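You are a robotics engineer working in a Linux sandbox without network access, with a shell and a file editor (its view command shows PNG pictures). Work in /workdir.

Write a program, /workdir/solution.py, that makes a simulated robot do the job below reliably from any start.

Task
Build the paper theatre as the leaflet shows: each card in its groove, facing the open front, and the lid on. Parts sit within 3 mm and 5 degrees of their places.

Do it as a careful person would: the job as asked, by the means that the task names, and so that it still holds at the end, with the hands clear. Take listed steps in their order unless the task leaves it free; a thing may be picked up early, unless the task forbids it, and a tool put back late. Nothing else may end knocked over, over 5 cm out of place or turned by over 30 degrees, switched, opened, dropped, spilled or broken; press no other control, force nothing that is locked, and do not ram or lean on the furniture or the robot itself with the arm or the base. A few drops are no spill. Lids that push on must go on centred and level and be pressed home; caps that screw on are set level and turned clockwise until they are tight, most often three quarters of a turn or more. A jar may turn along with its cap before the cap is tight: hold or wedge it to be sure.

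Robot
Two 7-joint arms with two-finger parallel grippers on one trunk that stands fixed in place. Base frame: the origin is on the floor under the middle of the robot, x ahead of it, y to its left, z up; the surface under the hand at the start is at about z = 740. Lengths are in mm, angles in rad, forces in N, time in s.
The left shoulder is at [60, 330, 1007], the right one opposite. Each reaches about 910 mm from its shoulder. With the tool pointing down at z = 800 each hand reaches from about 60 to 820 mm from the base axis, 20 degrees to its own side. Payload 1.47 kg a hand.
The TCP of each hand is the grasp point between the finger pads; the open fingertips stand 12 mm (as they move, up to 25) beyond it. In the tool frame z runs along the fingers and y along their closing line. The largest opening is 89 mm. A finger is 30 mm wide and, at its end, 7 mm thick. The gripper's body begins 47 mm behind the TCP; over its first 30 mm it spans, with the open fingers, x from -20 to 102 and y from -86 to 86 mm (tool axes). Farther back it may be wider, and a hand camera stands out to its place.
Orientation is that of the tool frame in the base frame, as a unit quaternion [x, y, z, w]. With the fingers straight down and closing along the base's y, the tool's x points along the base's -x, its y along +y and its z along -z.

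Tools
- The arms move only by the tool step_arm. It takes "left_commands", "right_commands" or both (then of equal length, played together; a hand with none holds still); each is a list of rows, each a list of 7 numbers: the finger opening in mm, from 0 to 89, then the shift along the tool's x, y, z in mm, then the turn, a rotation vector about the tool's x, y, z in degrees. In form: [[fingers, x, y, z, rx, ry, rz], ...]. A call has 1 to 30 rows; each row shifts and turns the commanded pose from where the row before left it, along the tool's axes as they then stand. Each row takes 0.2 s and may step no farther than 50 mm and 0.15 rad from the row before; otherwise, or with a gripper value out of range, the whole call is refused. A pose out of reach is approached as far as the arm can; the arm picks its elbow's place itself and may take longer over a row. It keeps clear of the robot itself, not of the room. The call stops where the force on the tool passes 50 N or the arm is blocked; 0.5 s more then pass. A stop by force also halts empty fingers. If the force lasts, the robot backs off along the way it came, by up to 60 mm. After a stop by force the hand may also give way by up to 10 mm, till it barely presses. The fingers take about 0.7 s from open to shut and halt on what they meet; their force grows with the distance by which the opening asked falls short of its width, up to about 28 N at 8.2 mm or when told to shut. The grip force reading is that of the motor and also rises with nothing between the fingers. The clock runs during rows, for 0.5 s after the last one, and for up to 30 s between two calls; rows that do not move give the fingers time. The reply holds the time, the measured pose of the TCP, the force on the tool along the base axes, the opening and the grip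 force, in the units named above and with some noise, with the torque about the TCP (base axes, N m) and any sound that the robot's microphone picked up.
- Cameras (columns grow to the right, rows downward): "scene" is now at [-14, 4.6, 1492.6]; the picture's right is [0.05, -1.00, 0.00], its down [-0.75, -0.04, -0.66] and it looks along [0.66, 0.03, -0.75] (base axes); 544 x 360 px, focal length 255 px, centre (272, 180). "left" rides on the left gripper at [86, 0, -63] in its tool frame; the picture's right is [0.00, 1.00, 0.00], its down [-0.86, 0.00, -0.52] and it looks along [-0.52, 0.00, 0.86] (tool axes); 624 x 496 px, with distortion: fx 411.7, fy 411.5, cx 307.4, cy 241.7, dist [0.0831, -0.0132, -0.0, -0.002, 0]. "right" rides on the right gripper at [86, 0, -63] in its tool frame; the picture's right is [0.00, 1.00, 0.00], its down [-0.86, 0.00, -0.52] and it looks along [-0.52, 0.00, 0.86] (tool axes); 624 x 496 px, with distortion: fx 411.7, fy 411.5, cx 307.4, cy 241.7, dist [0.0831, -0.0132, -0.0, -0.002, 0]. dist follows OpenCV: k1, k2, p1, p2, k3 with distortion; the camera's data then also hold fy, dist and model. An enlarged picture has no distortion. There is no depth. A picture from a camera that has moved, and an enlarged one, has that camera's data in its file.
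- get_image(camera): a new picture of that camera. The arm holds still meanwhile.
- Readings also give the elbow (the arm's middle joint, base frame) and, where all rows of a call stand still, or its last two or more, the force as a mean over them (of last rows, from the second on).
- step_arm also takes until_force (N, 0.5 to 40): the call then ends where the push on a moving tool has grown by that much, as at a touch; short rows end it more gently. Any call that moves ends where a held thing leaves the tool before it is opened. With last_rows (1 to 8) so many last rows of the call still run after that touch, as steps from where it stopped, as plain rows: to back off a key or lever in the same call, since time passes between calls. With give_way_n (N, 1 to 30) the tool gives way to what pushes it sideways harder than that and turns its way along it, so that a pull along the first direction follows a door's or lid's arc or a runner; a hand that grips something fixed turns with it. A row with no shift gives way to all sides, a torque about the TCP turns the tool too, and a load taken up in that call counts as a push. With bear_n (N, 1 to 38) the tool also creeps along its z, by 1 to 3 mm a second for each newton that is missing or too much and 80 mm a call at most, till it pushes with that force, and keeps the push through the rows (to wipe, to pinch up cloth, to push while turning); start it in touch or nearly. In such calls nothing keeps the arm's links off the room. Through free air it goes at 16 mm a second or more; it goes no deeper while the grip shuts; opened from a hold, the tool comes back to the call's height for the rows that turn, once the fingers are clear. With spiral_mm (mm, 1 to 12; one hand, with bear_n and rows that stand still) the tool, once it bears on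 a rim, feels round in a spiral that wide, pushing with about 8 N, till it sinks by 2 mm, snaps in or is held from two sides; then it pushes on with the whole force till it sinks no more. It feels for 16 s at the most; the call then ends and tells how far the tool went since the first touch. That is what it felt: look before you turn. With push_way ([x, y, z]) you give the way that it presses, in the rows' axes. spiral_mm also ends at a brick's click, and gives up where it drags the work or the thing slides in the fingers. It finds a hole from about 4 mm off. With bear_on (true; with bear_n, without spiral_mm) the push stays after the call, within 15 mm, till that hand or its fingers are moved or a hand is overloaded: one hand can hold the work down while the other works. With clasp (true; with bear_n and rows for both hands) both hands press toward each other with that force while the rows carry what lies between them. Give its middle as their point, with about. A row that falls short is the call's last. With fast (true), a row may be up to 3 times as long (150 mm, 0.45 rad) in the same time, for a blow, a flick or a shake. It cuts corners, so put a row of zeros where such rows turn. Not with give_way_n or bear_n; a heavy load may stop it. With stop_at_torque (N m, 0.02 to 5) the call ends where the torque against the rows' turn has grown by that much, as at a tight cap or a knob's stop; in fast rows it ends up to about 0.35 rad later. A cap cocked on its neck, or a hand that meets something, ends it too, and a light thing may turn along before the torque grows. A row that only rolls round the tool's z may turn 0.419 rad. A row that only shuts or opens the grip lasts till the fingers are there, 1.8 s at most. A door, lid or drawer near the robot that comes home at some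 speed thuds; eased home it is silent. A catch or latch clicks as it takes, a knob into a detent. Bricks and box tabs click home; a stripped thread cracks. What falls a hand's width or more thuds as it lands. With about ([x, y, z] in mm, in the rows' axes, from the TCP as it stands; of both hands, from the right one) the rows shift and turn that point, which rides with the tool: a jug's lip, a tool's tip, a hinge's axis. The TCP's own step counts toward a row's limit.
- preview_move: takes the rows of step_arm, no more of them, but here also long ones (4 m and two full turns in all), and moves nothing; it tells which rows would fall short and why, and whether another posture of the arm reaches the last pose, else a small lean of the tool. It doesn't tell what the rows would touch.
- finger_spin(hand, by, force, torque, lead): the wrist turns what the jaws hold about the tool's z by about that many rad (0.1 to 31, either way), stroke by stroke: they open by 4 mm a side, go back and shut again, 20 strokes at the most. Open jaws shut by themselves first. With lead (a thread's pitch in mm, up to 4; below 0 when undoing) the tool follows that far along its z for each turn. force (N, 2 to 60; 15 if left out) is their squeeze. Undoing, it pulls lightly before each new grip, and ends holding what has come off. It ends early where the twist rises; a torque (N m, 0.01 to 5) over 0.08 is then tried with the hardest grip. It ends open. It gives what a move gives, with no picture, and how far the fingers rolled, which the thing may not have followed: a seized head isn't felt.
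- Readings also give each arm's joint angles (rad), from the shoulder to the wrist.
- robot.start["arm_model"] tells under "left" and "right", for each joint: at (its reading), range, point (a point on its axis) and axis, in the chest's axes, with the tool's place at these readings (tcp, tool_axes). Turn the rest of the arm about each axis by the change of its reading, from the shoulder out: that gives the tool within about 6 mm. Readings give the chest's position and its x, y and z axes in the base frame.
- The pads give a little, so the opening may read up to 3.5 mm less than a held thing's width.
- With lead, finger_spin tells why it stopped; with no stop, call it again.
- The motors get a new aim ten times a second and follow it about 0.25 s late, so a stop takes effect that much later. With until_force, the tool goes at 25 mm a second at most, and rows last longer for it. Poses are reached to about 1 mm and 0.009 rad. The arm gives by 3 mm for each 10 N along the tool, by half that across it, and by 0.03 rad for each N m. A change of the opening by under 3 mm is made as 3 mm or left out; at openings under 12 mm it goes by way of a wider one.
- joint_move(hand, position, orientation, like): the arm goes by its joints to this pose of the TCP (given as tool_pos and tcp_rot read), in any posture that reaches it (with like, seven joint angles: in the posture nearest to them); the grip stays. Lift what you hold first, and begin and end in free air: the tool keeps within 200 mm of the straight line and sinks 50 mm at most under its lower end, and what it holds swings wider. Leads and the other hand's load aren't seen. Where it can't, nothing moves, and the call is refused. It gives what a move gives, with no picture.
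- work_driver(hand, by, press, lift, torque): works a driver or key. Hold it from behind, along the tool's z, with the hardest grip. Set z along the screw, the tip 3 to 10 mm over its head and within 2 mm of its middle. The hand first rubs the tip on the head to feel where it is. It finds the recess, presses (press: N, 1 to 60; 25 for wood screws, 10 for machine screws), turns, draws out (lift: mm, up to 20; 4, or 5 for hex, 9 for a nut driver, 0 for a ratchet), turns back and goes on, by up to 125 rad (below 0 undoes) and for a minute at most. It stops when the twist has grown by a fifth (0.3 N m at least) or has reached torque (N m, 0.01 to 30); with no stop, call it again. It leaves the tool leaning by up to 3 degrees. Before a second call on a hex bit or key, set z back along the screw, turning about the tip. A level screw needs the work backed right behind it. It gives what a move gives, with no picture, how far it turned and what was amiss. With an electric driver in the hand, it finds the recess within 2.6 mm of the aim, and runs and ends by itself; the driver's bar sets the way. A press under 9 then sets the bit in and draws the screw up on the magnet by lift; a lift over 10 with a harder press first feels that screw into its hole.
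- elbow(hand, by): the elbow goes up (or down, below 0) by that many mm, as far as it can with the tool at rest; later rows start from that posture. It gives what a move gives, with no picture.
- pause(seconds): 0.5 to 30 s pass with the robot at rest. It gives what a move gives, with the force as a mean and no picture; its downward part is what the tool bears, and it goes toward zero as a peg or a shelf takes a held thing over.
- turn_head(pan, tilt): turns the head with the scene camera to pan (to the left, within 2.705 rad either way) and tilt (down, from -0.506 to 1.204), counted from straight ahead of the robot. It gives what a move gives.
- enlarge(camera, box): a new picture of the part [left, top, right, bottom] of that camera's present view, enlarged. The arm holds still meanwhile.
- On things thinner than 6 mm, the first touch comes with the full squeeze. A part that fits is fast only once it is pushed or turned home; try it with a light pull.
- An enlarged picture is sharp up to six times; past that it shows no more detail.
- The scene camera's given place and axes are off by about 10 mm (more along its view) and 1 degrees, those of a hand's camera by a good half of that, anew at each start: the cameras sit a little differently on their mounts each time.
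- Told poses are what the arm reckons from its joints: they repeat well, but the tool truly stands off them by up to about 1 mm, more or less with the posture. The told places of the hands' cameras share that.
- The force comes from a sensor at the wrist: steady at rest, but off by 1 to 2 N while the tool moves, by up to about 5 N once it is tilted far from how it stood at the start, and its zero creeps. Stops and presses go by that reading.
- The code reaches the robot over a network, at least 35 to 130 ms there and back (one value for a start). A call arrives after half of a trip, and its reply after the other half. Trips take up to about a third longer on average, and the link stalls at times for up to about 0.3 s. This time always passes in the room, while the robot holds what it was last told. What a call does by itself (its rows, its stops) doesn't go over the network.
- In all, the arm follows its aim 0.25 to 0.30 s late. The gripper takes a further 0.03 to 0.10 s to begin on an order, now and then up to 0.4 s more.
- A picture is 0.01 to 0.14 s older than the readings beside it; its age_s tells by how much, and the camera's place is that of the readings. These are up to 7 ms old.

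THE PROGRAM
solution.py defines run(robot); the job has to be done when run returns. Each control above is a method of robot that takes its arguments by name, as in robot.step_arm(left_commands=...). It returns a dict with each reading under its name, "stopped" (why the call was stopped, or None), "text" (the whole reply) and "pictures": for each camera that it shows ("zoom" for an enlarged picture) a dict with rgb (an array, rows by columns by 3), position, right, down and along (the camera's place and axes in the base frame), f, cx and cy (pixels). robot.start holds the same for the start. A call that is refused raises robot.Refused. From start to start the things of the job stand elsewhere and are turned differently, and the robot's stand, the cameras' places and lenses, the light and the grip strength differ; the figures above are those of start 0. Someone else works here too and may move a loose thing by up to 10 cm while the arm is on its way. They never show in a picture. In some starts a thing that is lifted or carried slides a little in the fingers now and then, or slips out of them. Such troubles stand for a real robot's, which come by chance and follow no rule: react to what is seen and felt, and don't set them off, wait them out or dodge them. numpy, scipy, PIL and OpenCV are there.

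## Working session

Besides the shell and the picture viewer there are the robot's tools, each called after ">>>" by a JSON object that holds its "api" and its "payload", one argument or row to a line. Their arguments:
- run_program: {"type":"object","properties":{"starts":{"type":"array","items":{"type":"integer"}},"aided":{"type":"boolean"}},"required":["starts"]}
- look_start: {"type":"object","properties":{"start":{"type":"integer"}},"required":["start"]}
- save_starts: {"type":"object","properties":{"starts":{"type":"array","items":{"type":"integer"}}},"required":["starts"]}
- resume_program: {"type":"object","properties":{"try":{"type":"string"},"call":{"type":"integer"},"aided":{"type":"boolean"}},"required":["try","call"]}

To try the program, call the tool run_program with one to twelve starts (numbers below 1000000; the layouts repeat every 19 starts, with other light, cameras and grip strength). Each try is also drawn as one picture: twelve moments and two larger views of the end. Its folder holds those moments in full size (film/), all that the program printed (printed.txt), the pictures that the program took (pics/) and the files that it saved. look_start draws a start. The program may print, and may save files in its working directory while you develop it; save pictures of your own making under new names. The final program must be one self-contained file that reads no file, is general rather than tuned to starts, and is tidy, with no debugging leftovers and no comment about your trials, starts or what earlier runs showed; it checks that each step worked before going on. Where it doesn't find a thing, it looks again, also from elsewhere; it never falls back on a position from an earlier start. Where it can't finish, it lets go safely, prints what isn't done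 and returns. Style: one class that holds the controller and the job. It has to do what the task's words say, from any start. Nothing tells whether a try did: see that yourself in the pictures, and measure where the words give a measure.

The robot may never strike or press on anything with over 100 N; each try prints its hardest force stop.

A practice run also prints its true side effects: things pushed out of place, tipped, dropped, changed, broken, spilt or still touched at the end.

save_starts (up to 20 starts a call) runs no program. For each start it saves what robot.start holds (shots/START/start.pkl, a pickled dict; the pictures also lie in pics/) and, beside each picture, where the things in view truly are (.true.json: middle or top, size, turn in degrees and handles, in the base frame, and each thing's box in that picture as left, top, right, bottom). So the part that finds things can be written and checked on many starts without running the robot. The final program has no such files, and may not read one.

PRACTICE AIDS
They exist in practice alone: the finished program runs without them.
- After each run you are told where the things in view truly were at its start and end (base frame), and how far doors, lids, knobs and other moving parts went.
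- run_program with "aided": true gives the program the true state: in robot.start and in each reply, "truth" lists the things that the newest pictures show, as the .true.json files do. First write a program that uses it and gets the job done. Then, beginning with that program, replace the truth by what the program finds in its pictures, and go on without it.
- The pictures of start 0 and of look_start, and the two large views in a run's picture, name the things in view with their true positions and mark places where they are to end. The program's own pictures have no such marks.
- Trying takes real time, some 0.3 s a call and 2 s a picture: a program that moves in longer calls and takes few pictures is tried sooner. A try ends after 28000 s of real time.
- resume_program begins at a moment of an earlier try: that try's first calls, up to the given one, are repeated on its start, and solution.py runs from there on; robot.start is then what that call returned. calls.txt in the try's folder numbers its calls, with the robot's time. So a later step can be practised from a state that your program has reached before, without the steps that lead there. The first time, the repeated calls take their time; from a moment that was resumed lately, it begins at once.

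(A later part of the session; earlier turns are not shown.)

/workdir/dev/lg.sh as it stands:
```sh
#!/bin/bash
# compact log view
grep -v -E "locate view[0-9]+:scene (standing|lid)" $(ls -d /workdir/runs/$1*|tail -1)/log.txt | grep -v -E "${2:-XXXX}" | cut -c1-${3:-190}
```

```bash
cd /workdir/dev; cat p5_job.py debug.py lib.py
```

```text
    # --------------------------------------------------------- finding parts

    def nearer_hand(self, pose):
        return min(SIDE, key=lambda hand: norm(pose[:3, 3] - self.arm[hand]["shoulder"]))

    def park(self, hand):
        if norm(self.tool(hand)[:3, 3] - self.parking(hand)[:3, 3]) > 10:
            self.travel(hand, self.parking(hand))

    def travel(self, hand, pose):
        """Up, across above everything on the table, and down to a pose."""
        way = []
        for end in (self.tool(hand), pose):
            if end[2, 3] < TRAVEL - 5:
                way.append(self.leaned(hand, shifted(end, UP * (TRAVEL - end[2, 3]))))
        return self.move(hand, *way, pose)

    def hover(self, hand, point, yaw, aside=0.0):
        """Brings the hand over a point so that its camera has what lies below in view."""
        self.park("left" if hand == "right" else "right")
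        self.travel(hand, self.leaned(hand, pointing_down(point, yaw) @ frame((20, aside, 0))))
        return self.look(hand)

    def survey(self, by_hand=False):
        """Pictures of the whole table, each with the place that it shows."""
        if by_hand:
            zones = [(x, y, TABLE + 290) for y in (450, 200, -50, -300) for x in (450, 680)]
            self.tiles = [(self.hover("left" if y > 0 else "right", (x, y, z), 180), (x, y))
                          for x, y, z in zones]
        for hand in SIDE:
            self.park(hand)
        if not by_hand:
            self.tiles = [(self.zoom((640, y, TABLE + 40), 640), (640, y)) for y in (420, 80, -260)]

    def sightings(self, name):
        """Yields where a part seems to be: by the last survey first, then by new ones."""
        height = {"case": 0.0, "lid": BOARD + LID_HEIGHT}.get(name, BOARD + CARD[2])
        swing = 180 if name in ("case", "lid") else 60
        for attempt in range(4):
            if attempt:
                self.survey(by_hand=attempt == 2)
            sure, pose = max((self.locate(view, name, upright((*zone, TABLE + height), -90), 260, swing, ROUGH)
                              for view, zone in self.tiles), key=lambda result: result[0])
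            if sure > 0.5:
                yield levelled(pose, TABLE + height)
        raise RuntimeError(f"the {name} was not found")

    def calibrate(self, hand):
        """Looks at the case from four sides, for its place and for how the hand's camera sits."""
        views, seen = [], []
        case = self.place["case"]
        for yaw, aside in ((90, 40), (150, -40), (210, 40), (270, -40))[::SIDE[hand]]:
            views.append(self.hover(hand, carry(case, UP * (CASE_Z + 135)), yaw, aside))
            sure, pose = self.locate(views[-1], "case", case, 56, 15, ROUGH, lifts=np.arange(-18, 19, 4.5))
            if sure < 0.7:
                return False
            seen.append(pose)
            case = levelled(pose)
        terms = np.vstack([np.c_[view["told"][:3, :3], -np.eye(3)[:, :2]] for view in views])
        gaps = np.concatenate([UP * TABLE - pose[:3, 3] for pose in seen])
        solution = np.linalg.lstsq(terms, gaps, rcond=None)[0]
        if np.abs(terms @ solution - gaps).max() > 3:
            return False
        self.mount[hand] = shifted(self.mount[hand], solution[:3])
        case = upright((*solution[3:], TABLE), yaw_of(case))
        (case,), (share,), self.mount = self.fit(views, [("case", case, STANDING * (1, 1, 0.05, 1, 1, 1))],
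                                                 loose={hand: UNKNOWN_MOUNT}, reaches=(8, 6, 4, 3, 2))
        self.place["case"] = case
        return share > 0.7

    def calibrate_head(self):
        """Sets the head's camera by the case, whose place a hand has just measured."""
        case = self.place["case"]
        for hand in SIDE:
            self.park(hand)
        view = self.zoom(carry(case, UP * 50), 400)
        sure, seen = self.locate(view, "case", case, 56, 10, ROUGH)
        if sure < 0.6:
            return False
        shift = view["told"][:3, :3].T @ (case[:3, 3] - seen[:3, 3])
        self.mount["scene"] = shifted(self.mount["scene"], shift)
        _, (share,), self.mount = self.fit([view], [("case", case, FIXED)], loose={"scene": UNKNOWN_MOUNT * 2})
        return share > 0.6

    # -------------------------------------------------------------- the case

    def work_place(self):
        """A bare place that both hands reach well, with a clear way to it from the case."""
        view, start = self.look("scene"), self.place["case"][:3, 3]
        corner, cell = np.array([250.0, -350.0, TABLE]), 5.0
        grid = corner + cell * np.stack(np.mgrid[:130, :160, :1], -1)[:, :, 0]
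        wooden = sample(tone(view, "wood"), project(view, carry(inv(self.eye(view)), grid)))
        bare = (cv2.blur(wooden, (5, 5)) > 0.3) | (norm(grid - start, axis=2) < 100)
        room = cell * cv2.distanceTransform(bare.astype(np.uint8), cv2.DIST_L2, 5)

        def cost(spot):
            way = sample(room, (line(start, spot, 12) - corner)[:, 1::-1] / cell)
            there = room[tuple(((spot - corner)[:2] / cell).astype(int))]
            return norm(spot[:2] - (450, 30)) + 8 * max(110 - there, 0) + 4 * max(95 - way.min(), 0)

        return upright(min(grid[30:70:2, 40:120:2].reshape(-1, 3), key=cost), -90)

    def wall_hold(self, hand, goal):
        """The handiest hold on a wall of the case for carrying it to the goal."""
        case, options = self.place["case"], []
        level, side = CASE_Z - 8, (CASE_X + RIB_X) / 2
        for point, yaw, bother in (((0, (CASE_Y + WALL_Y) / 2, level), 0, 0),
                                   ((side, 12, level), 90, 80), ((-side, 12, level), 90, 80)):
            for flip in (0, 180):
                pose = case @ pointing_down(point, yaw + flip)
                along = pose[:3, 0] * np.sign(pose[:3, 0] @ (pose[:3, 3] - self.arm[hand]["shoulder"]))
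                try:
                    hold = inv(case) @ shifted(self.leaned(hand, shifted(pose, UP * 40), along), UP * -40)
                except RuntimeError:
                    continue
                (first, roll), (last, end_roll) = (self.split(hand, at @ hold) for at in (case, goal))
                strain = 10 * max(abs(roll) - 140, abs(end_roll) - 140, 0)
                options.append((bother + strain + 10 * norm(first[3:6]) + abs(last[6] - first[6]) / 2,
                                hold, last[6] - first[6]))
        if not options:
            raise RuntimeError("the case is out of reach")
        return min(options, key=lambda option: option[0])[1:]

    def carry_case(self, hand, goal):
        case = self.place["case"]
        hold, turn = self.wall_hold(hand, goal)
        self.opening[hand] = 34.0
        self.travel(hand, shifted(case @ hold, UP * 42))
        if self.move(hand, case @ hold, step=5, until=5) and self.grip(hand, 0.0) > 3:
            way = [upright(case[:3, 3] + (goal - case)[:3, 3] * part + UP * 20, yaw_of(case) + turn * part)
                   for part in np.linspace(0, 1, int(abs(turn) / 5) + 12)]
            if self.move(hand, *[pose @ hold for pose in way], step=12):
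                self.move(hand, goal @ hold, step=4, until=8)
            self.place["case"] = levelled(self.tool(hand) @ inv(hold))
        self.grip(hand, 34.0)
        self.move(hand, self.tool(hand) @ frame((0, 0, -45)), step=15)
        self.opening[hand] = OPEN

    def set_out_case(self):
        """Stands the case between the hands with its open front toward the robot."""
        for _ in range(3):
            for self.place["case"] in self.sightings("case"):
                hand = self.nearer_hand(self.place["case"])
                if self.calibrate(hand) and self.calibrate_head():
                    break
            goal = self.work_place()
            self.carry_case(hand, goal)
            if all(self.calibrate(hand) for hand in (hand, "left" if hand == "right" else "right")):
                if (apart(goal, self.place["case"]) < (40, 15)).all() and self.calibrate_head():
                    return
            self.survey()
        raise RuntimeError("the case could not be set out")

    # ------------------------------------------------------ taking and aiming

    def find(self, name, offset, spread):
        """The hand for a part and the part's pose, as that hand sees it from an offset."""
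        for pose in self.sightings(name):
            for _ in range(3):
                hand = self.nearer_hand(pose)
                self.opening[hand] = OPEN
                yaw = 180 if name == "lid" else yaw_of(pose) + (180 if hand == "left" else 0)
                view = self.hover(hand, carry(pose, offset), yaw)
                sure, seen = self.locate(view, name, pose, 48, 25, spread)
                if sure < 0.6:
                    break
                if (apart(pose, seen) < (15, 12)).all():
                    return hand, seen
                pose = levelled(seen, pose[2, 3])

    def holds(self, hand):
        return self.opening[hand] == 0 and self.state[hand + "_finger_gap"] > 0.5

    def sight(self, hand, name, held):
        """Measures the case and the part held over it, with the head and the hand at once.

        Gives the part's pose in the hand, or None where the two were not both made out.
        """
        case, part = levelled(self.place["case"]), self.tool(hand) @ held
        views = [self.zoom(carry(case, UP * 95), 380), self.look(hand)]
        if name == "lid":
            spread = BY_KNOB
            _, part = self.locate(views[1], name, part, 8, 15, spread, lifts=(-10, -5, 0), axes=part[:3, :3])
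        else:
            spread = PINCHED
            _, part = self.locate(views[0], name, part, 24, 25, spread, axes=part[:3, [2, 0, 1]])
        sure, case = self.locate(views[0], "case", case, 12, 5, STANDING, screens=[(name, part)])
        if sure < 0.55:
            wide = self.zoom(carry(case, UP * 50), 640)
            sure, case = self.locate(wide, "case", case, 136, 60, STANDING, screens=[(name, part)])
            if sure > 0.5:
                self.place["case"] = levelled(case)
            return None
        (case, part), shares, _ = self.fit(views, [("case", levelled(case), STANDING), (name, part, spread)],
                                           loose={"scene": KNOWN_MOUNT}, reaches=(8, 6, 4, 3, 2, 2))
        self.note("sight", name, shares, inv(case) @ part, inv(self.tool(hand)) @ part, case)
        if min(shares) < 0.6:
            return None
        self.place["case"] = case
        return inv(self.tool(hand)) @ part

    def line_up(self, hand, name, held, goal):
        """Steers the held part to a pose in the case's frame; gives its pose in the hand."""
        clearance = 22.0
        for attempt in range(8):
            aim = self.place["case"] @ shifted(goal, UP * clearance)
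            if apart(aim, self.tool(hand) @ held)[0] > 50:
                self.travel(hand, aim @ inv(held))
            else:
                self.move(hand, aim @ inv(held), step=8)
            if not self.holds(hand):
                raise RuntimeError(f"the {name} slipped out of the fingers")
            seen = self.sight(hand, name, held)
            if seen is None:
                clearance = 24.0 + 3 * attempt
                continue
            held = seen
            if (apart(self.place["case"] @ goal, self.tool(hand) @ held) < (2.5, 1.5)).all():
                return held
            clearance = 0.0
        raise RuntimeError(f"the {name} could not be lined up with the case")

    def lead(self, hand, held, poses, step, until):
        """Leads the held part through poses in the case's frame, up to a touch."""
        return self.move(hand, *[self.place["case"] @ pose @ inv(held) for pose in poses], step=step, until=until)

    # ------------------------------------------------------------- the cards

    def take_card(self, name):
        """Draws a card from its stand; gives the hand and the card's pose in it."""
        hand, card = self.find("standing " + name, (0, -50, 125), LEANING)
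        hold = pointing_down((0, 0, CARD[2] - PINCH + FINGERTIP), 180 if hand == "left" else 0)
        grasp = self.leaned(hand, card @ hold, card[:3, 1], carry(card, (0, 0, -CARD[2])))
        self.opening[hand] = 30.0 + 2.5 * apart(card @ hold, grasp)[1]
        self.move(hand, self.leaned(hand, grasp @ frame((0, 0, -35))))
        if not self.move(hand, grasp, step=5, until=4) or not 0.6 < self.grip(hand, 0.0) < 4:
            raise RuntimeError(f"the {name} card was missed")
        self.move(hand, self.leaned(hand, grasp @ frame((0, 0, -25))), step=5)
        return hand, inv(hold)

    def insert_card(self, hand, name, held):
        """Dips one corner into the groove, draws it to the wall, and levels the card going down."""
        groove = GROOVES[ORDER.index(name)]

        def dipped(gap, height, tilt=4.0):
            corner = (WALL_X - gap + min(height, 0) * np.tan(np.radians(tilt)), groove, CASE_Z + height)
            return frame(corner, (0, tilt, 0)) @ frame((-CARD[0], 0, CARD[2]))

        for attempt in range(5):
            held = self.line_up(hand, name, held, dipped(2.6, 5))
            level = frame((0, groove, CASE_Z + CARD[2] - 16))
            tips = carry(level @ inv(held), [(-15, 0, FINGERTIP), (15, 0, FINGERTIP)])[:, 2].min() - CASE_Z
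            push = 0.3 + 0.4 * attempt
            if (self.lead(hand, held, [dipped(2.6, 5), dipped(2.6, -4)], 1.5, 3.5)
                    and self.lead(hand, held, [dipped(-push, -4), dipped(-push, -12)], 1.5, 7)
                    and self.lead(hand, held, [level, shifted(level, UP * (2.5 - tips))], 4, 9)):
                self.grip(hand, 20.0)
                return
            self.note("blocked", name, inv(self.place["case"]) @ self.tool(hand) @ held)
            depth = CASE_Z + CARD[2] - (inv(self.place["case"]) @ self.tool(hand) @ held)[2, 3]
            self.move(hand, shifted(self.aim[hand], UP * (depth + 25)), step=5)
        raise RuntimeError(f"the {name} card would not go into its groove")

    def seat(self, name):
        return frame((0, GROOVES[ORDER.index(name)], FLOOR + CARD[2]))

    def card_is_seated(self, name):
        view = self.zoom(carry(self.place["case"], UP * 60), 350)
        _, case = self.locate(view, "case", levelled(self.place["case"]), 12, 5, STANDING)
        (case, card), shares, _ = self.fit([view], [("case", case, STANDING),
                                                    (name, case @ self.seat(name), SLOTTED)])
        self.note("seated", name, shares, inv(case) @ card)
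        return min(shares) > 0.5 and (apart(case @ self.seat(name), card) < (2.5, 2)).all()

    def install_card(self, name):
        hand, held = self.take_card(name)
        self.insert_card(hand, name, held)
        self.park(hand)
        if not self.card_is_seated(name):
            raise RuntimeError(f"the {name} card is not seated")
        self.models["case"]["boxes"].append(carry(self.seat(name), [-CARD, CARD]))

    # --------------------------------------------------------------- the lid

    def take_lid(self):
        hand, lid = self.find("lid", UP * 170, STANDING)
        case = self.place["case"]
        outline = np.stack(np.mgrid[-45:116:20, -90:91:20, :1], -1).reshape(-1, 3)

        def cost(hold):
            beside = np.abs(carry(inv(case) @ lid @ hold, outline))[:, :2] - (CASE_X, CASE_Y)
            rolls = [abs(self.split(hand, at @ hold)[1]) for at in (lid, case)]
            return max(rolls) + 20 * max(10 - beside.max(1).min(), 0)

        hold = min((pointing_down(UP * (FINGERTIP + 2), yaw) for yaw in range(0, 360, 15)), key=cost)
        self.opening[hand] = 50.0
        self.travel(hand, lid @ shifted(hold, UP * 35))
        if not self.move(hand, lid @ hold, step=5, until=5) or not 15 < self.grip(hand, 0.0) < 28:
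            raise RuntimeError("the lid was missed")
        self.move(hand, lid @ shifted(hold, UP * 20), step=5)
        return hand, inv(hold)

    def put_lid_on(self, hand, held):
        """Hooks a back corner of the lid over the case's, draws it snug, levels and presses it."""
        def dipped(gap, height, tilt=3.0):
            corner = frame((CASE_X + gap, CASE_Y + gap, CASE_Z + height), (-tilt, tilt, 0))
            return corner @ frame((-CASE_X - LID_PLAY, -CASE_Y - LID_PLAY, LID_HEIGHT))

        home = frame(UP * (CASE_Z + LID_PLATE))
        for attempt in range(5):
            held = self.line_up(hand, "lid", held, dipped(3, 5))
            pull = 0.2 + 0.3 * attempt
            if (self.lead(hand, held, [dipped(3, 5), dipped(3, -3.5)], 1.5, 4)
                    and self.lead(hand, held, [dipped(-pull, -3.5), dipped(-pull, -3.5, 1.5), dipped(-pull, -3.5, 0)], 1, 8)):
                self.lead(hand, held, [shifted(home, UP * 3), shifted(home, UP * -7)], 1, 15)
                self.note("lid down", inv(self.place["case"]) @ self.tool(hand) @ held)
                self.grip(hand, 50.0)
                return
            self.note("blocked lid", inv(self.place["case"]) @ self.tool(hand) @ held)
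            self.move(hand, shifted(self.aim[hand], UP * 25), step=5)
        raise RuntimeError("the lid would not go on")

    def install_lid(self):
        hand, held = self.take_lid()
        self.put_lid_on(hand, held)
        self.opening[hand] = OPEN
        view = self.hover(hand, carry(self.place["case"], UP * (CASE_Z + 150)), 180)
        sure, lid = self.locate(view, "lid", self.place["case"] @ frame(UP * (CASE_Z + LID_PLATE)), 12, 5, ROUGH)
        self.note("lid on", sure, inv(self.place["case"]) @ lid)
        self.park(hand)

    def build(self):
        for hand in SIDE:
            self.unfold(hand)
        self.state = self.robot.turn_head(pan=0.1, tilt=0.85)
        self.overview = self.look("scene")
        self.survey()
        self.set_out_case()
        self.survey()
        for name in ORDER:
            self.install_card(name)
        self.install_lid()


def run(robot):
    Theatre(robot).build()


import pickle, traceback, time
_log = open('log.txt', 'w'); _views = []
def _fmt(a):
    if isinstance(a, np.ndarray) and a.shape == (4, 4): return '<' + ' '.join(f'{v:.2f}' for v in np.r_[a[:3, 3], turn_of(a)]) + '>'
    if isinstance(a, (float, np.floating)): return f'{a:.2f}'
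    if isinstance(a, (list, tuple, np.ndarray)): return '[' + ' '.join(_fmt(v) for v in a) + ']'
    if isinstance(a, dict): return f"view{a['id']}:{a['camera']}" if 'told' in a else '{' + ' '.join(f'{k}:{_fmt(v)}' for k, v in a.items()) + '}'
    return str(a)
def _note(self, *a):
    _log.write(f"{self.state['t']:.1f} #{self.robot.count} " + ' '.join(_fmt(v) for v in a) + '\n'); _log.flush()
Theatre.note = _note
_view = Theatre.view
def _v(self, camera, picture):
    v = _view(self, camera, picture); v['id'] = len(_views)
    _views.append(dict(hand=camera, pic={**picture, 'rgb': cv2.imencode('.png', picture['rgb'])[1]}, mount=dict(self.mount), place=dict(self.place),
                       st={k: x for k, x in self.state.items() if k not in ('pictures', 'truth', 'arm_model', 'text')}))
    return v
Theatre.view = _v
def _wrap(name, args):
    f = getattr(Theatre, name)
    def g(self, *a, **k):
        try: r = f(self, *a, **k)
        except RuntimeError as e:
            if not getattr(e, 'seen', 0): self.note('RAISED', name, e); e.seen = 1
            raise
        self.note(name, *a[:args], '->', r); return r
    setattr(Theatre, name, g)
for _n, _k in dict(locate=2, calibrate=1, calibrate_head=0, work_place=0, wall_hold=1, grip=2, **globals().get('TRACE', {})).items():
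    if hasattr(Theatre, _n): _wrap(_n, _k)
class _Robot:
    def __init__(self, robot): self._r = robot; self.count = 0; self.start = robot.start; self.Refused = robot.Refused
    def __getattr__(self, name):
        f = getattr(self._r, name)
        def g(**k):
            r = f(**k); self.count += 1
            if r.get('stopped'): _log.write(f"   STOP #{self.count} {name}: {r['stopped'][:75]} F {r.get('left_wrist_force')} {r.get('right_wrist_force')} T {r.get('left_torque')} {r.get('right_torque')} gap {r.get('left_finger_gap')} {r.get('right_finger_gap')}\n")
            for key in r:
                if 'sound' in key and r[key]: _log.write(f"   SOUND #{self.count} {r[key]}\n")
            return r
        return g
_run = run
def run(robot):
    t0 = time.time()
    try: _run(_Robot(robot))
    except Exception:
        _log.write(traceback.format_exc()); print(traceback.format_exc().splitlines()[-1])
    _log.write(f'real {time.time()-t0:.0f}\n'); _log.flush()
    pickle.dump(_views, open('views.pkl', 'wb'))
import pickle, types, time
exec(''.join(open('/workdir/dev/'+f).read() for f in ['p1_head.py','p2_models.py','p3_ctrl.py','p4_vision.py']))
from truth import start, truth
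from mont import mont
def offline():
    return Theatre(types.SimpleNamespace(start=start(0)))
def mk(t,l):
    t.state=l['st']; v=t.view(l['hand'],l['pic']); v['rgb']=l['pic']['rgb']; return v
def tpose(tr,n):
    c=list(tr[n]['centre']); c[2]={'case':740,'lid':758}.get(n,791); return upright(c,tr[n]['yaw'])
def draw(t,v,things,mount=None,sc=1):
    eye=v['told']@(mount or t.mount)[v['camera']]
    im=cv2.resize(np.ascontiguousarray(v['image'][:,:,::-1]).astype(np.uint8),None,fx=sc,fy=sc,interpolation=cv2.INTER_CUBIC)
    solids=things
    for n,p in things:
        m=t.match(v,eye,n,p,solids,2)
        if m is None: continue
        px=project(v,carry(inv(eye)@p,m[0])); good=(np.abs(((px-m[1])*m[2]).sum(1))<1.2)&(m[3]>0)
        for q,nn,g in zip((px+.5)*sc-.5,m[2],good):
            d=nn[::-1]*(1,-1)*2*sc
            cv2.line(im,tuple(np.round((q-d)*16).astype(int)),tuple(np.round((q+d)*16).astype(int)),(0,255,0) if g else (0,0,255),1,cv2.LINE_AA,4)
    return im
def diff(a,b):
    d=inv(b)@a; return np.round(np.r_[d[:3,3],turn_of(d)],2)
exec(open('/workdir/dev/p5_job.py').read().split('def run(')[0].join(['class Theatre(Theatre):\n','']))
import glob
class Run:
    def __init__(s,name):
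        s.dir=sorted(glob.glob(f'/workdir/runs/{name}*'))[-1]; s.log=pickle.load(open(s.dir+'/views.pkl','rb')); s.t=offline()
    def __call__(s,i):
        l=s.log[i]; l=dict(l,pic=dict(l['pic'],rgb=cv2.imdecode(l['pic']['rgb'],1)))
        s.t.mount=dict(l['mount']); s.t.place=dict(l['place']); return mk(s.t,l)
def fm(a): return '<' + ' '.join(f'{v:.2f}' for v in np.r_[a[:3, 3], turn_of(a)]) + '>'
```

```bash
cd /workdir/dev; ls /workdir/runs/014_start102* /workdir/runs/014_start102*/film; ./lg.sh 014_start102 "locate view.*scene" | tail -22; echo ------; ./lg.sh 014_start104 "locate view.*scene" | tail -60
```

```text
/workdir/runs/014_start102:
calls.txt
film
film.png
log.txt
pics
printed.txt
solution.py
views.pkl

/workdir/runs/014_start102/film:
00_0s.png
01_9s.png
02_36s.png
03_43s.png
04_56s.png
05_77s.png
06_92s.png
07_112s.png
08_128s.png
09_146s.png
10_172s.png
11_183s.png
170.2 #87 locate view34:left standing pine -> [0.98 <698.05 445.49 790.93 1.22 -1.32 -91.07>]
176.0 #90 grip left 0.00 -> 1.10
   STOP #92 step_arm: stopped in row 16 (left hand): the held thing left the tool; the commanded  F [0.2, 0.3, -0.5] [0.5, 0.1, 0.4] T [-0.01, 0.04, 0.01] [-0.01, 0.06, 0.01] gap 0.0 20.0
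Traceback (most recent call last):
  File "solution.py", line 951, in run
    try: _run(_Robot(robot))
         ~~~~^^^^^^^^^^^^^^^
  File "solution.py", line 905, in run
    Theatre(robot).build()
    ~~~~~~~~~~~~~~~~~~~~^^
  File "solution.py", line 900, in build
    self.install_card(name)
    ~~~~~~~~~~~~~~~~~^^^^^^
  File "solution.py", line 836, in install_card
    self.insert_card(hand, name, held)
    ~~~~~~~~~~~~~~~~^^^^^^^^^^^^^^^^^^
  File "solution.py", line 809, in insert_card
    held = self.line_up(hand, name, held, dipped(2.6, 5))
  File "solution.py", line 771, in line_up
    raise RuntimeError(f"the {name} slipped out of the fingers")
RuntimeError: the pine slipped out of the fingers
real 204
------
76.4 #34 locate view16:left case -> [0.99 <655.90 57.25 737.72 0.22 -0.09 2.89>]
80.8 #36 locate view17:left case -> [1.00 <654.71 63.66 738.30 0.18 0.04 2.89>]
85.2 #38 locate view18:left case -> [0.98 <648.46 66.04 737.51 0.05 0.20 2.86>]
85.2 #38 calibrate left -> True
92.2 #40 calibrate_head -> True
92.2 #41 work_place -> <450.00 30.00 740.00 0.00 0.00 -90.00>
92.2 #41 wall_hold left -> [<-0.00 53.03 94.70 -180.00 0.00 0.00> -92.74]
101.6 #44 grip left 0.00 -> 6.10
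113.8 #48 grip left 34.00 -> 33.80
118.0 #51 locate view21:left case -> [0.99 <450.82 29.74 739.91 0.03 0.10 -90.28>]
122.0 #53 locate view22:left case -> [0.97 <450.48 29.67 739.73 -0.06 0.01 -90.26>]
125.8 #55 locate view23:left case -> [0.98 <451.00 29.88 739.78 -0.03 -0.01 -90.27>]
129.8 #57 locate view24:left case -> [0.99 <451.21 29.43 739.84 0.05 -0.05 -90.30>]
129.8 #57 calibrate left -> True
140.8 #60 locate view25:right case -> [0.98 <452.91 30.93 744.43 0.40 -0.62 -90.52>]
144.8 #62 locate view26:right case -> [0.94 <454.73 30.29 743.35 -0.02 -0.62 -90.56>]
148.6 #64 locate view27:right case -> [0.93 <453.62 27.96 744.08 -0.57 -0.20 -90.48>]
152.6 #66 locate view28:right case -> [0.97 <451.77 27.36 743.39 -0.31 0.54 -90.48>]
152.6 #66 calibrate right -> True
159.7 #68 calibrate_head -> True
164.8 #73 locate view33:right standing sky -> [0.91 <703.69 -241.06 790.51 1.56 -1.06 -68.23>]
170.8 #76 grip right 0.00 -> 1.50
176.6 #80 sight sky [0.88 0.89] <1.44 42.42 179.40 -0.33 3.83 0.23> <0.25 1.01 49.68 0.20 -180.00 -0.15> <452.54 29.65 739.71 0.10 0.00 -90.11>
178.9 #83 sight sky [0.87 0.94] <1.82 42.01 156.57 0.16 3.91 0.35> <0.25 0.97 49.80 0.11 180.00 0.05> <452.30 29.76 739.83 0.08 0.01 -90.11>
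190.9 #87 grip right 20.00 -> 20.10
195.4 #89 seated sky [0.87 0.75] <-0.03 42.01 57.35 -0.00 0.16 0.01>
199.5 #91 locate view39:left standing mountain -> [0.96 <561.26 267.08 791.06 1.38 -1.15 -79.81>]
205.4 #94 grip left 0.00 -> 1.10
211.0 #98 sight mountain [0.89 0.92] <0.82 28.29 173.65 -0.01 3.88 -0.35> <-0.65 -0.88 55.28 -179.94 -0.33 0.18> <451.08 29.62 740.06 -0.03 -0.01 -90.02>
213.3 #101 sight mountain [0.88 0.95] <1.84 26.46 157.23 -0.15 3.86 0.09> <-0.58 -0.94 55.27 -180.00 -0.23 0.28> <451.27 29.48 740.04 0.00 -0.10 -90.00>
225.7 #105 grip left 20.00 -> 20.10
229.8 #107 seated mountain [0.85 0.88] <-0.01 26.99 56.73 -0.04 -0.03 0.01>
233.5 #109 locate view45:left standing pine -> [0.98 <615.66 418.74 790.94 1.37 -1.20 -79.80>]
239.8 #112 grip left 0.00 -> 1.10
246.0 #116 sight pine [0.88 0.89] <1.16 12.92 178.05 0.04 3.86 -0.33> <-0.45 -0.40 50.52 179.93 -0.10 -0.11> <450.80 29.07 739.96 0.01 -0.08 -89.93>
248.3 #119 sight pine [0.88 0.91] <2.05 11.88 156.15 0.02 3.86 -0.24> <-0.24 -0.83 50.58 179.92 -0.25 -0.10> <451.38 29.00 739.99 0.03 -0.08 -89.92>
260.5 #123 grip left 20.00 -> 20.10
264.8 #125 seated pine [0.90 0.78] <-0.00 11.96 56.67 -0.06 0.04 -0.00>
268.9 #127 locate view51:right standing cottage -> [0.96 <617.37 -280.77 790.41 1.60 -1.08 -68.20>]
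275.3 #130 grip right 0.00 -> 1.10
   STOP #132 step_arm: stopped in row 4 (right hand): the held thing left the tool; the commanded  F [0.0, 0.1, -0.2] [-0.1, 0.3, 0.1] T [-0.02, -0.01, -0.02] [-0.06, -0.01, 0.0] gap 20.1 0.
Traceback (most recent call last):
  File "solution.py", line 951, in run
    try: _run(_Robot(robot))
         ~~~~^^^^^^^^^^^^^^^
  File "solution.py", line 905, in run
    Theatre(robot).build()
    ~~~~~~~~~~~~~~~~~~~~^^
  File "solution.py", line 900, in build
    self.install_card(name)
    ~~~~~~~~~~~~~~~~~^^^^^^
  File "solution.py", line 836, in install_card
    self.insert_card(hand, name, held)
    ~~~~~~~~~~~~~~~~^^^^^^^^^^^^^^^^^^
  File "solution.py", line 809, in insert_card
    held = self.line_up(hand, name, held, dipped(2.6, 5))
  File "solution.py", line 771, in line_up
    raise RuntimeError(f"the {name} slipped out of the fingers")
RuntimeError: the cottage slipped out of the fingers
real 307
```

```bash
cd /workdir/runs; tail -20 014_start102*/calls.txt | cut -c1-260; cat 014_start102*/printed.txt | head -40 | cut -c1-300
```

```text
74 149.1 s step_arm
75 149.1 s enlarge
76 149.2 s get_image
77 151.1 s step_arm
78 151.2 s enlarge
79 151.2 s get_image
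80 154.2 s step_arm
81 156.8 s step_arm
82 161.0 s step_arm
83 162.6 s step_arm
84 166.7 s step_arm
85 166.7 s enlarge
86 170.2 s step_arm
87 170.2 s get_image
88 171.8 s step_arm
89 174.2 s step_arm
90 176.0 s step_arm
91 178.2 s step_arm
92 181.8 s step_arm
93 182.8 s pause
RuntimeError: the pine slipped out of the fingers
```

View /workdir/runs/014_start104/film.png

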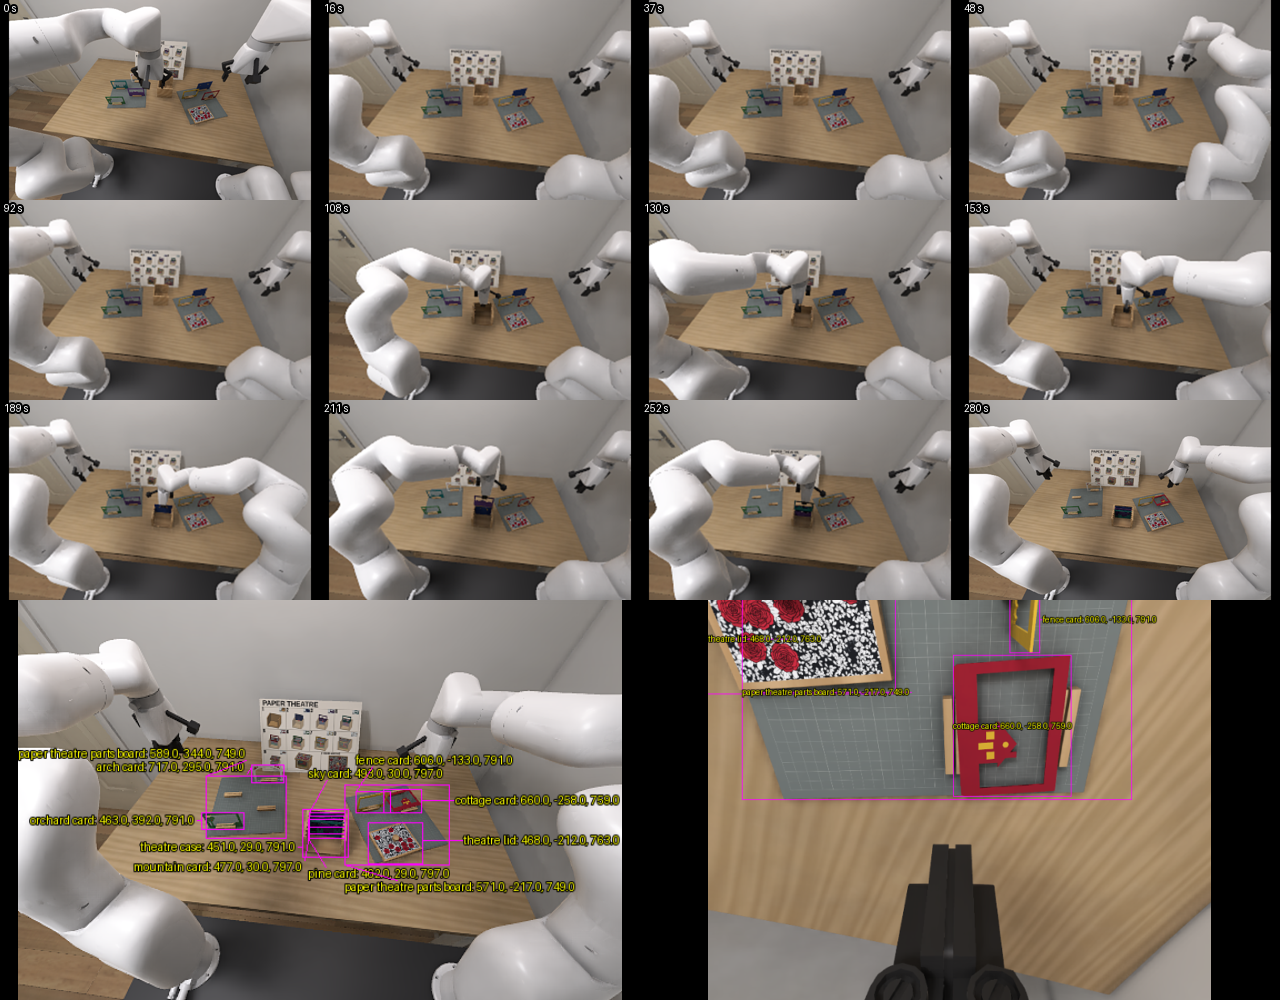

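```bash
cd /workdir/runs; ls -d 014*; ls 014_start104*/film; cd /workdir/dev; for s in 100 101 103 105; do echo == $s; ./lg.sh 014_start$s "locate view|grip|calibr" | grep -E "sight|STOP|blocked|SOUND" | cut -c1-150; done
```

```text
014_start100
014_start101
014_start102
014_start103
014_start104
014_start105
00_0s.png
01_16s.png
02_37s.png
03_48s.png
04_92s.png
05_108s.png
06_130s.png
07_153s.png
08_189s.png
09_211s.png
10_252s.png
11_280s.png
== 100
   STOP #26 step_arm: stopped in row 6 (left hand): the force on the tool changed by as much as w F [0.8, 0.5, -2.2] [-0.4, -0.2, 0.0] T [-0.08, -0.11
127.0 #60 sight sky [0.90 0.78] <1.51 40.20 181.28 -0.22 3.50 -0.06> <-1.10 -1.12 48.55 -0.12 179.46 -0.10> <449.41 30.93 739.89 0.11 0.03 -89.78>
129.1 #63 sight sky [0.88 0.78] <1.44 41.94 157.40 -0.25 4.12 0.01> <-0.76 -1.39 48.69 0.03 179.58 -0.03> <449.26 30.85 739.99 0.10 0.03 -89.75>
160.2 #78 sight mountain [0.90 0.86] <1.01 25.75 178.62 -0.04 3.79 0.20> <0.26 0.46 49.81 179.90 -0.37 -0.19> <450.07 29.53 740.64 -0.04 -0.11 -89.72>
162.3 #81 sight mountain [0.89 0.91] <1.85 27.18 157.03 -0.00 3.76 0.23> <0.32 0.24 49.96 179.90 -0.39 -0.21> <450.35 29.59 740.70 -0.06 -0.07 -89.74>
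193.9 #96 sight pine [0.90 0.89] <2.18 12.09 178.12 -0.19 3.75 0.06> <0.20 0.34 50.36 179.95 -0.25 -0.23> <450.28 29.53 740.60 -0.01 -0.11 -89.82>
195.9 #99 sight pine [0.91 0.93] <1.83 11.94 156.27 -0.17 3.75 0.06> <0.43 0.56 50.10 179.91 -0.22 -0.21> <450.24 29.38 740.71 -0.05 -0.07 -89.83>
227.7 #114 sight cottage [0.92 0.84] <3.30 -4.22 179.99 -0.04 3.72 0.53> <-0.67 -1.06 49.54 0.20 179.80 -0.12> <449.61 30.59 739.85 0.07 -0.00 -89.92>
229.8 #117 sight cottage [0.91 0.80] <1.30 -3.54 156.70 -0.17 4.06 0.06> <-0.73 -1.28 49.76 0.23 179.75 -0.08> <449.60 30.45 739.74 0.11 -0.00 -89.92>
261.0 #132 sight orchard [0.93 0.90] <1.30 -19.26 177.55 0.19 3.60 0.22> <0.86 0.36 50.04 179.94 -0.28 -0.44> <450.12 29.27 740.56 -0.05 -0.06 -89.88>
263.0 #135 sight orchard [0.93 0.90] <1.48 -17.87 156.25 0.08 3.95 0.12> <0.82 0.52 49.90 179.78 -0.27 -0.34> <450.43 29.25 740.62 -0.05 -0.11 -89.86>
295.0 #150 sight fence [0.92 0.79] <2.66 -34.06 174.95 -0.14 4.02 0.01> <-0.93 -0.74 55.20 -0.20 -179.88 0.16> <449.81 30.63 739.94 0.06 0.05 -89.88>
297.1 #153 sight fence [0.93 0.84] <1.46 -33.05 157.20 -0.24 4.15 0.06> <-1.03 -1.12 55.15 -0.26 -179.80 0.09> <449.66 30.45 739.86 0.06 -0.04 -89.90>
330.8 #168 sight arch [0.94 0.95] <1.42 -48.82 176.57 0.06 3.70 0.26> <0.61 0.56 49.94 179.79 -0.44 -0.75> <450.04 29.65 740.67 -0.05 -0.03 -89.89>
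332.8 #171 sight arch [0.96 0.95] <1.46 -47.86 155.94 -0.03 3.91 -0.18> <0.99 0.74 49.99 179.80 -0.40 -0.65> <449.98 29.43 740.53 -0.09 -0.10 -89.88>
368.1 #186 sight lid [0.85 0.98] <2.91 2.82 148.89 -3.05 3.11 0.67> <-0.22 -0.70 26.92 -89.97 -155.74 -0.03> <448.45 30.02 740.24 -0.18 0.09 -90.23>
370.3 #189 sight lid [0.93 0.98] <3.40 2.49 126.38 -3.10 3.01 -0.01> <-0.15 -0.68 26.36 90.22 155.73 -0.08> <448.27 30.04 740.39 -0.15 0.10 -90.02>
== 101
125.3 #59 sight sky [0.87 0.92] <1.76 40.11 178.46 0.14 3.86 0.36> <-0.27 -0.85 50.00 0.08 179.86 -0.17> <449.75 30.33 739.91 0.01 -0.05 -90.23>
127.5 #62 sight sky [0.87 0.92] <1.16 42.50 156.33 0.06 3.88 -0.20> <-0.20 -1.15 49.99 -0.02 179.85 -0.05> <449.46 30.23 739.85 -0.01 -0.08 -90.21>
158.8 #77 sight mountain [0.87 0.92] <1.03 25.80 178.64 0.06 3.61 -0.03> <-0.44 0.50 50.56 -179.99 0.10 0.04> <449.77 30.33 739.92 0.03 -0.01 -90.23>
160.9 #80 sight mountain [0.86 0.95] <2.12 26.94 157.25 0.01 3.62 -0.02> <-0.52 0.52 50.33 179.87 -0.12 -0.22> <449.75 30.23 739.96 -0.02 -0.04 -90.23
192.5 #95 sight pine [0.86 0.84] <1.31 11.87 180.27 -0.11 3.73 0.05> <-0.29 0.44 49.36 179.85 -0.02 -0.12> <449.77 30.16 739.89 0.03 -0.02 -90.28>
194.7 #98 sight pine [0.88 0.86] <1.19 12.24 157.27 0.29 3.90 0.17> <-0.12 0.42 48.93 179.91 0.03 -0.11> <449.75 30.05 740.02 0.01 -0.02 -90.26>
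226.1 #113 sight cottage [0.91 0.92] <1.90 -3.47 178.87 -0.13 3.97 -0.06> <-0.38 -0.80 49.65 -0.11 179.76 0.05> <449.77 29.97 740.00 0.08 -0.07 -90.26
228.3 #116 sight cottage [0.90 0.93] <1.65 -3.30 156.22 -0.06 3.97 -0.02> <0.06 -0.82 49.64 -0.03 179.77 -0.00> <449.95 30.29 739.98 0.05 -0.03 -90.25
260.4 #131 sight orchard [0.88 0.94] <1.59 -18.68 179.13 0.32 3.82 0.18> <0.17 0.64 49.74 179.91 0.03 -0.28> <449.66 30.01 739.92 -0.03 -0.01 -90.28>
262.5 #134 sight orchard [0.88 0.95] <1.63 -18.63 157.01 0.33 3.79 0.16> <-0.08 0.57 49.67 179.91 -0.26 -0.27> <449.67 30.21 739.84 -0.01 0.02 -90.24>
294.9 #149 sight fence [0.92 0.92] <1.18 -33.75 179.61 -0.34 3.90 -0.40> <-0.21 -1.00 49.86 -0.42 179.60 0.10> <449.59 29.62 739.88 0.01 -0.02 -90.11>
297.1 #152 sight fence [0.90 0.90] <1.15 -32.59 157.00 0.03 4.41 0.18> <0.16 -1.29 50.29 -0.28 179.54 0.16> <449.49 29.88 739.71 0.01 -0.02 -90.11>
329.8 #167 sight arch [0.92 0.94] <1.73 -48.81 176.36 -0.32 3.74 0.18> <0.03 0.54 51.41 179.77 -0.42 -0.60> <449.45 29.76 739.79 0.03 -0.00 -89.98>
332.0 #170 sight arch [0.91 0.93] <1.63 -48.47 156.60 0.16 3.94 0.17> <0.20 0.48 51.57 179.67 -0.24 -0.40> <449.52 29.76 739.86 0.01 0.01 -90.00>
367.6 #185 sight lid [0.87 0.99] <2.59 3.78 148.26 -3.13 3.31 -0.32> <0.32 0.43 26.06 -89.91 -155.50 -0.39> <449.09 28.84 739.92 -0.13 0.07 -89.82>
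369.8 #188 sight lid [0.84 0.99] <3.68 3.03 125.71 -3.18 2.75 -0.69> <0.38 0.46 26.18 -90.00 -155.52 -0.30> <448.89 29.26 739.94 -0.07 0.02 -89.51>
== 103
124.2 #58 sight sky [0.88 0.94] <1.03 40.16 179.27 0.05 4.23 0.39> <-0.16 -0.85 49.74 -0.47 -179.87 0.05> <449.59 38.35 740.11 -0.03 -0.03 -89.85>
126.4 #61 sight sky [0.88 0.90] <0.75 41.28 156.83 -0.03 4.17 -0.11> <0.13 -0.59 49.76 -0.45 -179.75 0.23> <449.67 38.56 739.92 -0.00 -0.05 -89.85>
158.9 #76 sight mountain [0.89 0.94] <1.69 25.58 178.17 0.04 3.91 -0.48> <-0.55 0.57 50.65 -179.97 -0.23 -0.11> <449.82 38.77 739.72 -0.10 -0.08 -89.9
161.1 #79 sight mountain [0.88 0.92] <1.54 26.30 156.68 -0.05 3.91 0.04> <-0.17 0.14 50.49 -179.98 -0.31 0.03> <450.04 38.65 739.85 -0.10 -0.08 -89.99
193.4 #94 sight pine [0.88 0.97] <1.61 11.78 178.76 0.12 3.49 -0.10> <0.14 0.33 50.05 -179.95 -0.13 0.31> <449.88 38.92 739.99 -0.03 -0.04 -89.98>
195.8 #97 sight pine [0.89 0.96] <1.55 11.79 156.59 0.13 3.91 -0.11> <0.30 0.09 50.59 -179.93 -0.11 0.19> <450.03 38.67 739.71 -0.04 -0.06 -89.97>
228.2 #112 sight cottage [0.90 0.96] <1.92 -4.15 178.02 0.01 4.21 0.29> <-0.72 -0.87 50.05 -0.33 -179.89 -0.01> <449.78 38.51 740.01 -0.03 -0.03 -89.8
230.4 #115 sight cottage [0.90 0.96] <1.71 -3.74 156.63 0.06 4.21 0.32> <-0.75 -1.23 50.04 -0.34 -179.89 0.08> <449.43 38.46 740.10 -0.03 -0.05 -89.86
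262.8 #130 sight orchard [0.92 0.97] <1.65 -19.33 179.11 -0.02 3.65 0.13> <0.08 0.40 50.34 -180.00 -0.16 0.07> <449.76 38.62 739.72 -0.09 0.01 -89.99>
265.1 #133 sight orchard [0.90 0.97] <1.28 -18.27 156.75 -0.07 3.66 0.14> <-0.12 0.24 49.97 180.00 0.17 -0.06> <449.99 38.84 740.08 -0.06 -0.02 -90.00
297.6 #148 sight fence [0.91 0.93] <1.74 -34.39 178.57 -0.15 3.90 0.09> <-0.30 -1.32 50.54 0.21 179.87 0.16> <449.44 38.64 740.08 -0.06 -0.03 -89.86>
299.8 #151 sight fence [0.92 0.95] <1.56 -33.58 157.06 -0.09 4.01 0.19> <-0.01 -1.23 50.48 0.42 180.00 0.03> <449.50 38.62 740.09 -0.03 -0.04 -89.85>
333.2 #166 sight arch [0.94 0.88] <2.94 -48.97 178.97 -0.19 4.12 -0.02> <0.72 0.05 50.04 -179.92 -0.16 -0.55> <450.16 38.56 739.60 -0.08 0.02 -89.99>
335.4 #169 sight arch [0.95 0.91] <1.82 -48.30 156.89 -0.25 4.07 -0.09> <0.60 0.23 50.02 -179.94 -0.26 -0.44> <449.93 38.61 739.64 -0.06 -0.03 -90.00>
371.0 #184 sight lid [0.88 0.99] <1.90 2.60 148.54 -2.85 2.91 -0.25> <-0.21 -1.00 27.16 89.95 155.73 -0.09> <449.14 38.42 739.94 -0.13 0.04 -89.67>
373.2 #187 sight lid [0.93 0.99] <2.00 2.72 126.34 -2.89 2.89 -0.19> <0.01 -1.16 26.96 89.94 155.72 0.17> <449.29 38.25 740.05 -0.11 0.03 -89.73>
   STOP #190 step_arm: stopped in row 16 (right hand): the force on the tool changed by as much as F [-0.3, -0.4, 0.4] [0.0, -0.2, 0.4] T [0.06, -0.04
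== 105
129.1 #59 sight sky [0.89 0.96] <1.55 39.85 178.88 0.15 3.86 0.06> <-0.04 -1.35 49.55 -0.44 179.67 -0.19> <449.27 31.37 740.03 0.10 -0.05 -90.59>
131.1 #62 sight sky [0.87 0.92] <1.29 41.32 156.29 0.13 3.88 0.06> <-0.21 -1.37 49.97 -0.38 179.71 -0.16> <449.36 31.39 739.88 0.12 -0.05 -90.55>
162.2 #77 sight mountain [0.88 0.86] <0.43 25.89 178.70 -0.08 3.80 -0.11> <-0.78 0.31 50.10 179.93 0.12 -0.22> <449.71 30.74 739.97 -0.05 -0.04 -90.45
164.2 #80 sight mountain [0.88 0.89] <2.20 26.84 156.80 -0.10 3.77 -0.13> <-0.83 0.13 50.31 179.90 0.12 -0.28> <449.84 30.97 739.87 -0.06 -0.04 -90.43
195.9 #95 sight pine [0.89 0.86] <1.66 12.13 178.94 -0.15 3.97 0.24> <0.63 0.61 50.20 179.89 -0.02 -0.19> <449.68 30.76 740.03 -0.01 -0.05 -90.46>
198.0 #98 sight pine [0.89 0.86] <0.93 12.14 157.17 -0.17 4.03 0.30> <0.38 0.50 49.82 179.87 -0.05 -0.15> <449.94 30.99 740.10 -0.03 -0.08 -90.50>
229.3 #113 sight cottage [0.91 0.95] <1.94 -4.24 178.78 -0.30 4.04 0.19> <-0.72 -0.93 50.96 -0.23 179.92 0.06> <449.60 30.86 739.84 -0.00 -0.11 -90.58
231.3 #116 sight cottage [0.90 0.95] <1.20 -3.72 157.99 0.15 4.04 0.16> <-1.01 -1.45 51.01 -0.24 179.97 0.09> <449.22 30.92 739.85 0.06 -0.09 -90.56>
262.7 #131 sight orchard [0.91 0.87] <1.97 -19.30 178.28 0.14 3.76 0.01> <0.03 0.47 50.50 179.85 -0.10 -0.03> <449.80 30.82 739.83 -0.02 -0.05 -90.52>
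264.8 #134 sight orchard [0.91 0.90] <1.49 -18.12 156.85 0.09 3.71 -0.05> <-0.04 0.60 50.53 179.81 -0.06 -0.12> <449.60 30.82 739.94 -0.02 -0.06 -90.4
296.5 #149 sight fence [0.93 0.96] <2.76 -34.31 178.73 -0.12 3.80 -0.13> <-0.78 -1.19 50.52 -0.35 179.96 0.14> <449.49 30.74 740.16 0.04 -0.10 -90.50>
298.5 #152 sight fence [0.93 0.88] <1.57 -33.05 156.61 0.24 4.19 -0.19> <-0.75 -1.04 50.53 -0.42 179.94 0.00> <449.58 30.78 739.96 0.02 -0.07 -90.48>
331.3 #167 sight arch [0.93 0.65] <1.80 -50.04 178.79 0.03 3.33 -0.68> <0.02 1.59 50.09 -179.82 -0.83 1.09> <449.50 30.57 740.06 -0.02 -0.07 -90.34>
333.3 #170 sight arch [0.93 0.63] <1.99 -48.62 158.38 -0.44 3.87 0.19> <0.26 1.80 49.03 179.81 0.26 -1.10> <449.78 30.62 739.98 0.03 -0.08 -90.35>
368.0 #185 sight lid [0.98 0.98] <2.67 2.74 148.15 -2.96 3.22 -0.20> <-0.53 0.13 27.32 109.41 142.92 -0.01> <449.75 30.64 739.92 -0.04 -0.02 -90.21>
370.2 #188 sight lid [0.95 0.97] <2.75 3.12 126.65 -2.97 3.28 -0.23> <-0.64 0.11 27.53 -109.39 -142.91 -0.04> <449.77 30.58 739.92 -0.06 -0.05 -90.19>
```

```bash
cd /workdir; cat dev/truth.py; ls shots | tr '\n' ' '; python3 - <<'E'
import json,glob
f=sorted(glob.glob('/workdir/shots/0/**/*scene.true.json',recursive=True))[0]
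d=json.load(open(f)); print(json.dumps(d)[:2500])
E
```

```text
import json, pickle, numpy as np
def truth(s):
    th={}
    for c in ['scene','left','right']:
        for t in json.load(open(f'/workdir/shots/{s}/pics/000_{c}.true.json'))['things']:
            n=t['name'].replace(' card','').replace('paper theatre parts ','').replace('theatre ','')
            if n=='board': n+= 'L' if t['centre'][1]>50 else 'R'
            th[n]=t
    return th
def start(s): return pickle.load(open(f'/workdir/shots/{s}/start.pkl','rb'))
0 1 10 11 12 13 14 15 16 17 18 2 3 4 5 6 7 8 9 {"time_s": 0.0, "things": [{"name": "theatre case", "centre": [691.0, 50.0, 791.0], "size": [137.0, 112.0, 103.0], "yaw": -29.0, "tilt": 0, "foot_top_z": [740.0, 843.0], "box": [249, 135, 294, 185]}, {"name": "sky card", "centre": [714.0, -336.0, 791.0], "size": [120.0, 2.0, 90.0], "yaw": -97.0, "tilt": 2, "foot_top_z": [746.0, 836.0], "box": [352, 151, 389, 169]}, {"name": "mountain card", "centre": [607.0, 251.0, 791.0], "size": [120.0, 2.0, 90.0], "yaw": -97.0, "tilt": 2, "foot_top_z": [746.0, 836.0], "box": [199, 163, 234, 183]}, {"name": "pine card", "centre": [704.0, 380.0, 791.0], "size": [120.0, 2.0, 90.0], "yaw": -97.0, "tilt": 2, "foot_top_z": [746.0, 836.0], "box": [172, 144, 206, 164]}, {"name": "cottage card", "centre": [619.0, -330.0, 791.0], "size": [120.0, 2.0, 90.0], "yaw": -97.0, "tilt": 2, "foot_top_z": [746.0, 836.0], "box": [354, 167, 395, 188]}, {"name": "orchard card", "centre": [550.0, 399.0, 791.0], "size": [120.0, 2.0, 90.0], "yaw": -97.0, "tilt": 2, "foot_top_z": [746.0, 836.0], "box": [154, 173, 192, 193]}, {"name": "fence card", "centre": [680.0, -196.0, 791.0], "size": [120.0, 2.0, 90.0], "yaw": -97.0, "tilt": 2, "foot_top_z": [746.0, 836.0], "box": [318, 154, 354, 174]}, {"name":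 "arch card", "centre": [764.0, 231.0, 791.0], "size": [120.0, 2.0, 90.0], "yaw": -97.0, "tilt": 2, "foot_top_z": [746.0, 836.0]}, {"name": "theatre lid", "centre": [536.0, -189.0, 763.0], "size": [145.0, 119.0, 34.0], "yaw": -97.0, "tilt": 0, "foot_top_z": [746.0, 780.0], "box": [314, 184, 357, 218]}, {"name": "paper theatre parts board", "centre": [609.0, -253.0, 749.0], "size": [280.0, 300.0, 18.0], "yaw": -97.0, "tilt": 0, "foot_top_z": [740.0, 758.0], "box": [310, 156, 393, 227]}, {"name": "paper theatre parts board", "centre": [657.0, 315.0, 749.0], "size": [280.0, 300.0, 18.0], "yaw": -97.0, "tilt": 0, "foot_top_z": [740.0, 758.0], "box": [155, 143, 248, 207]}]}
```

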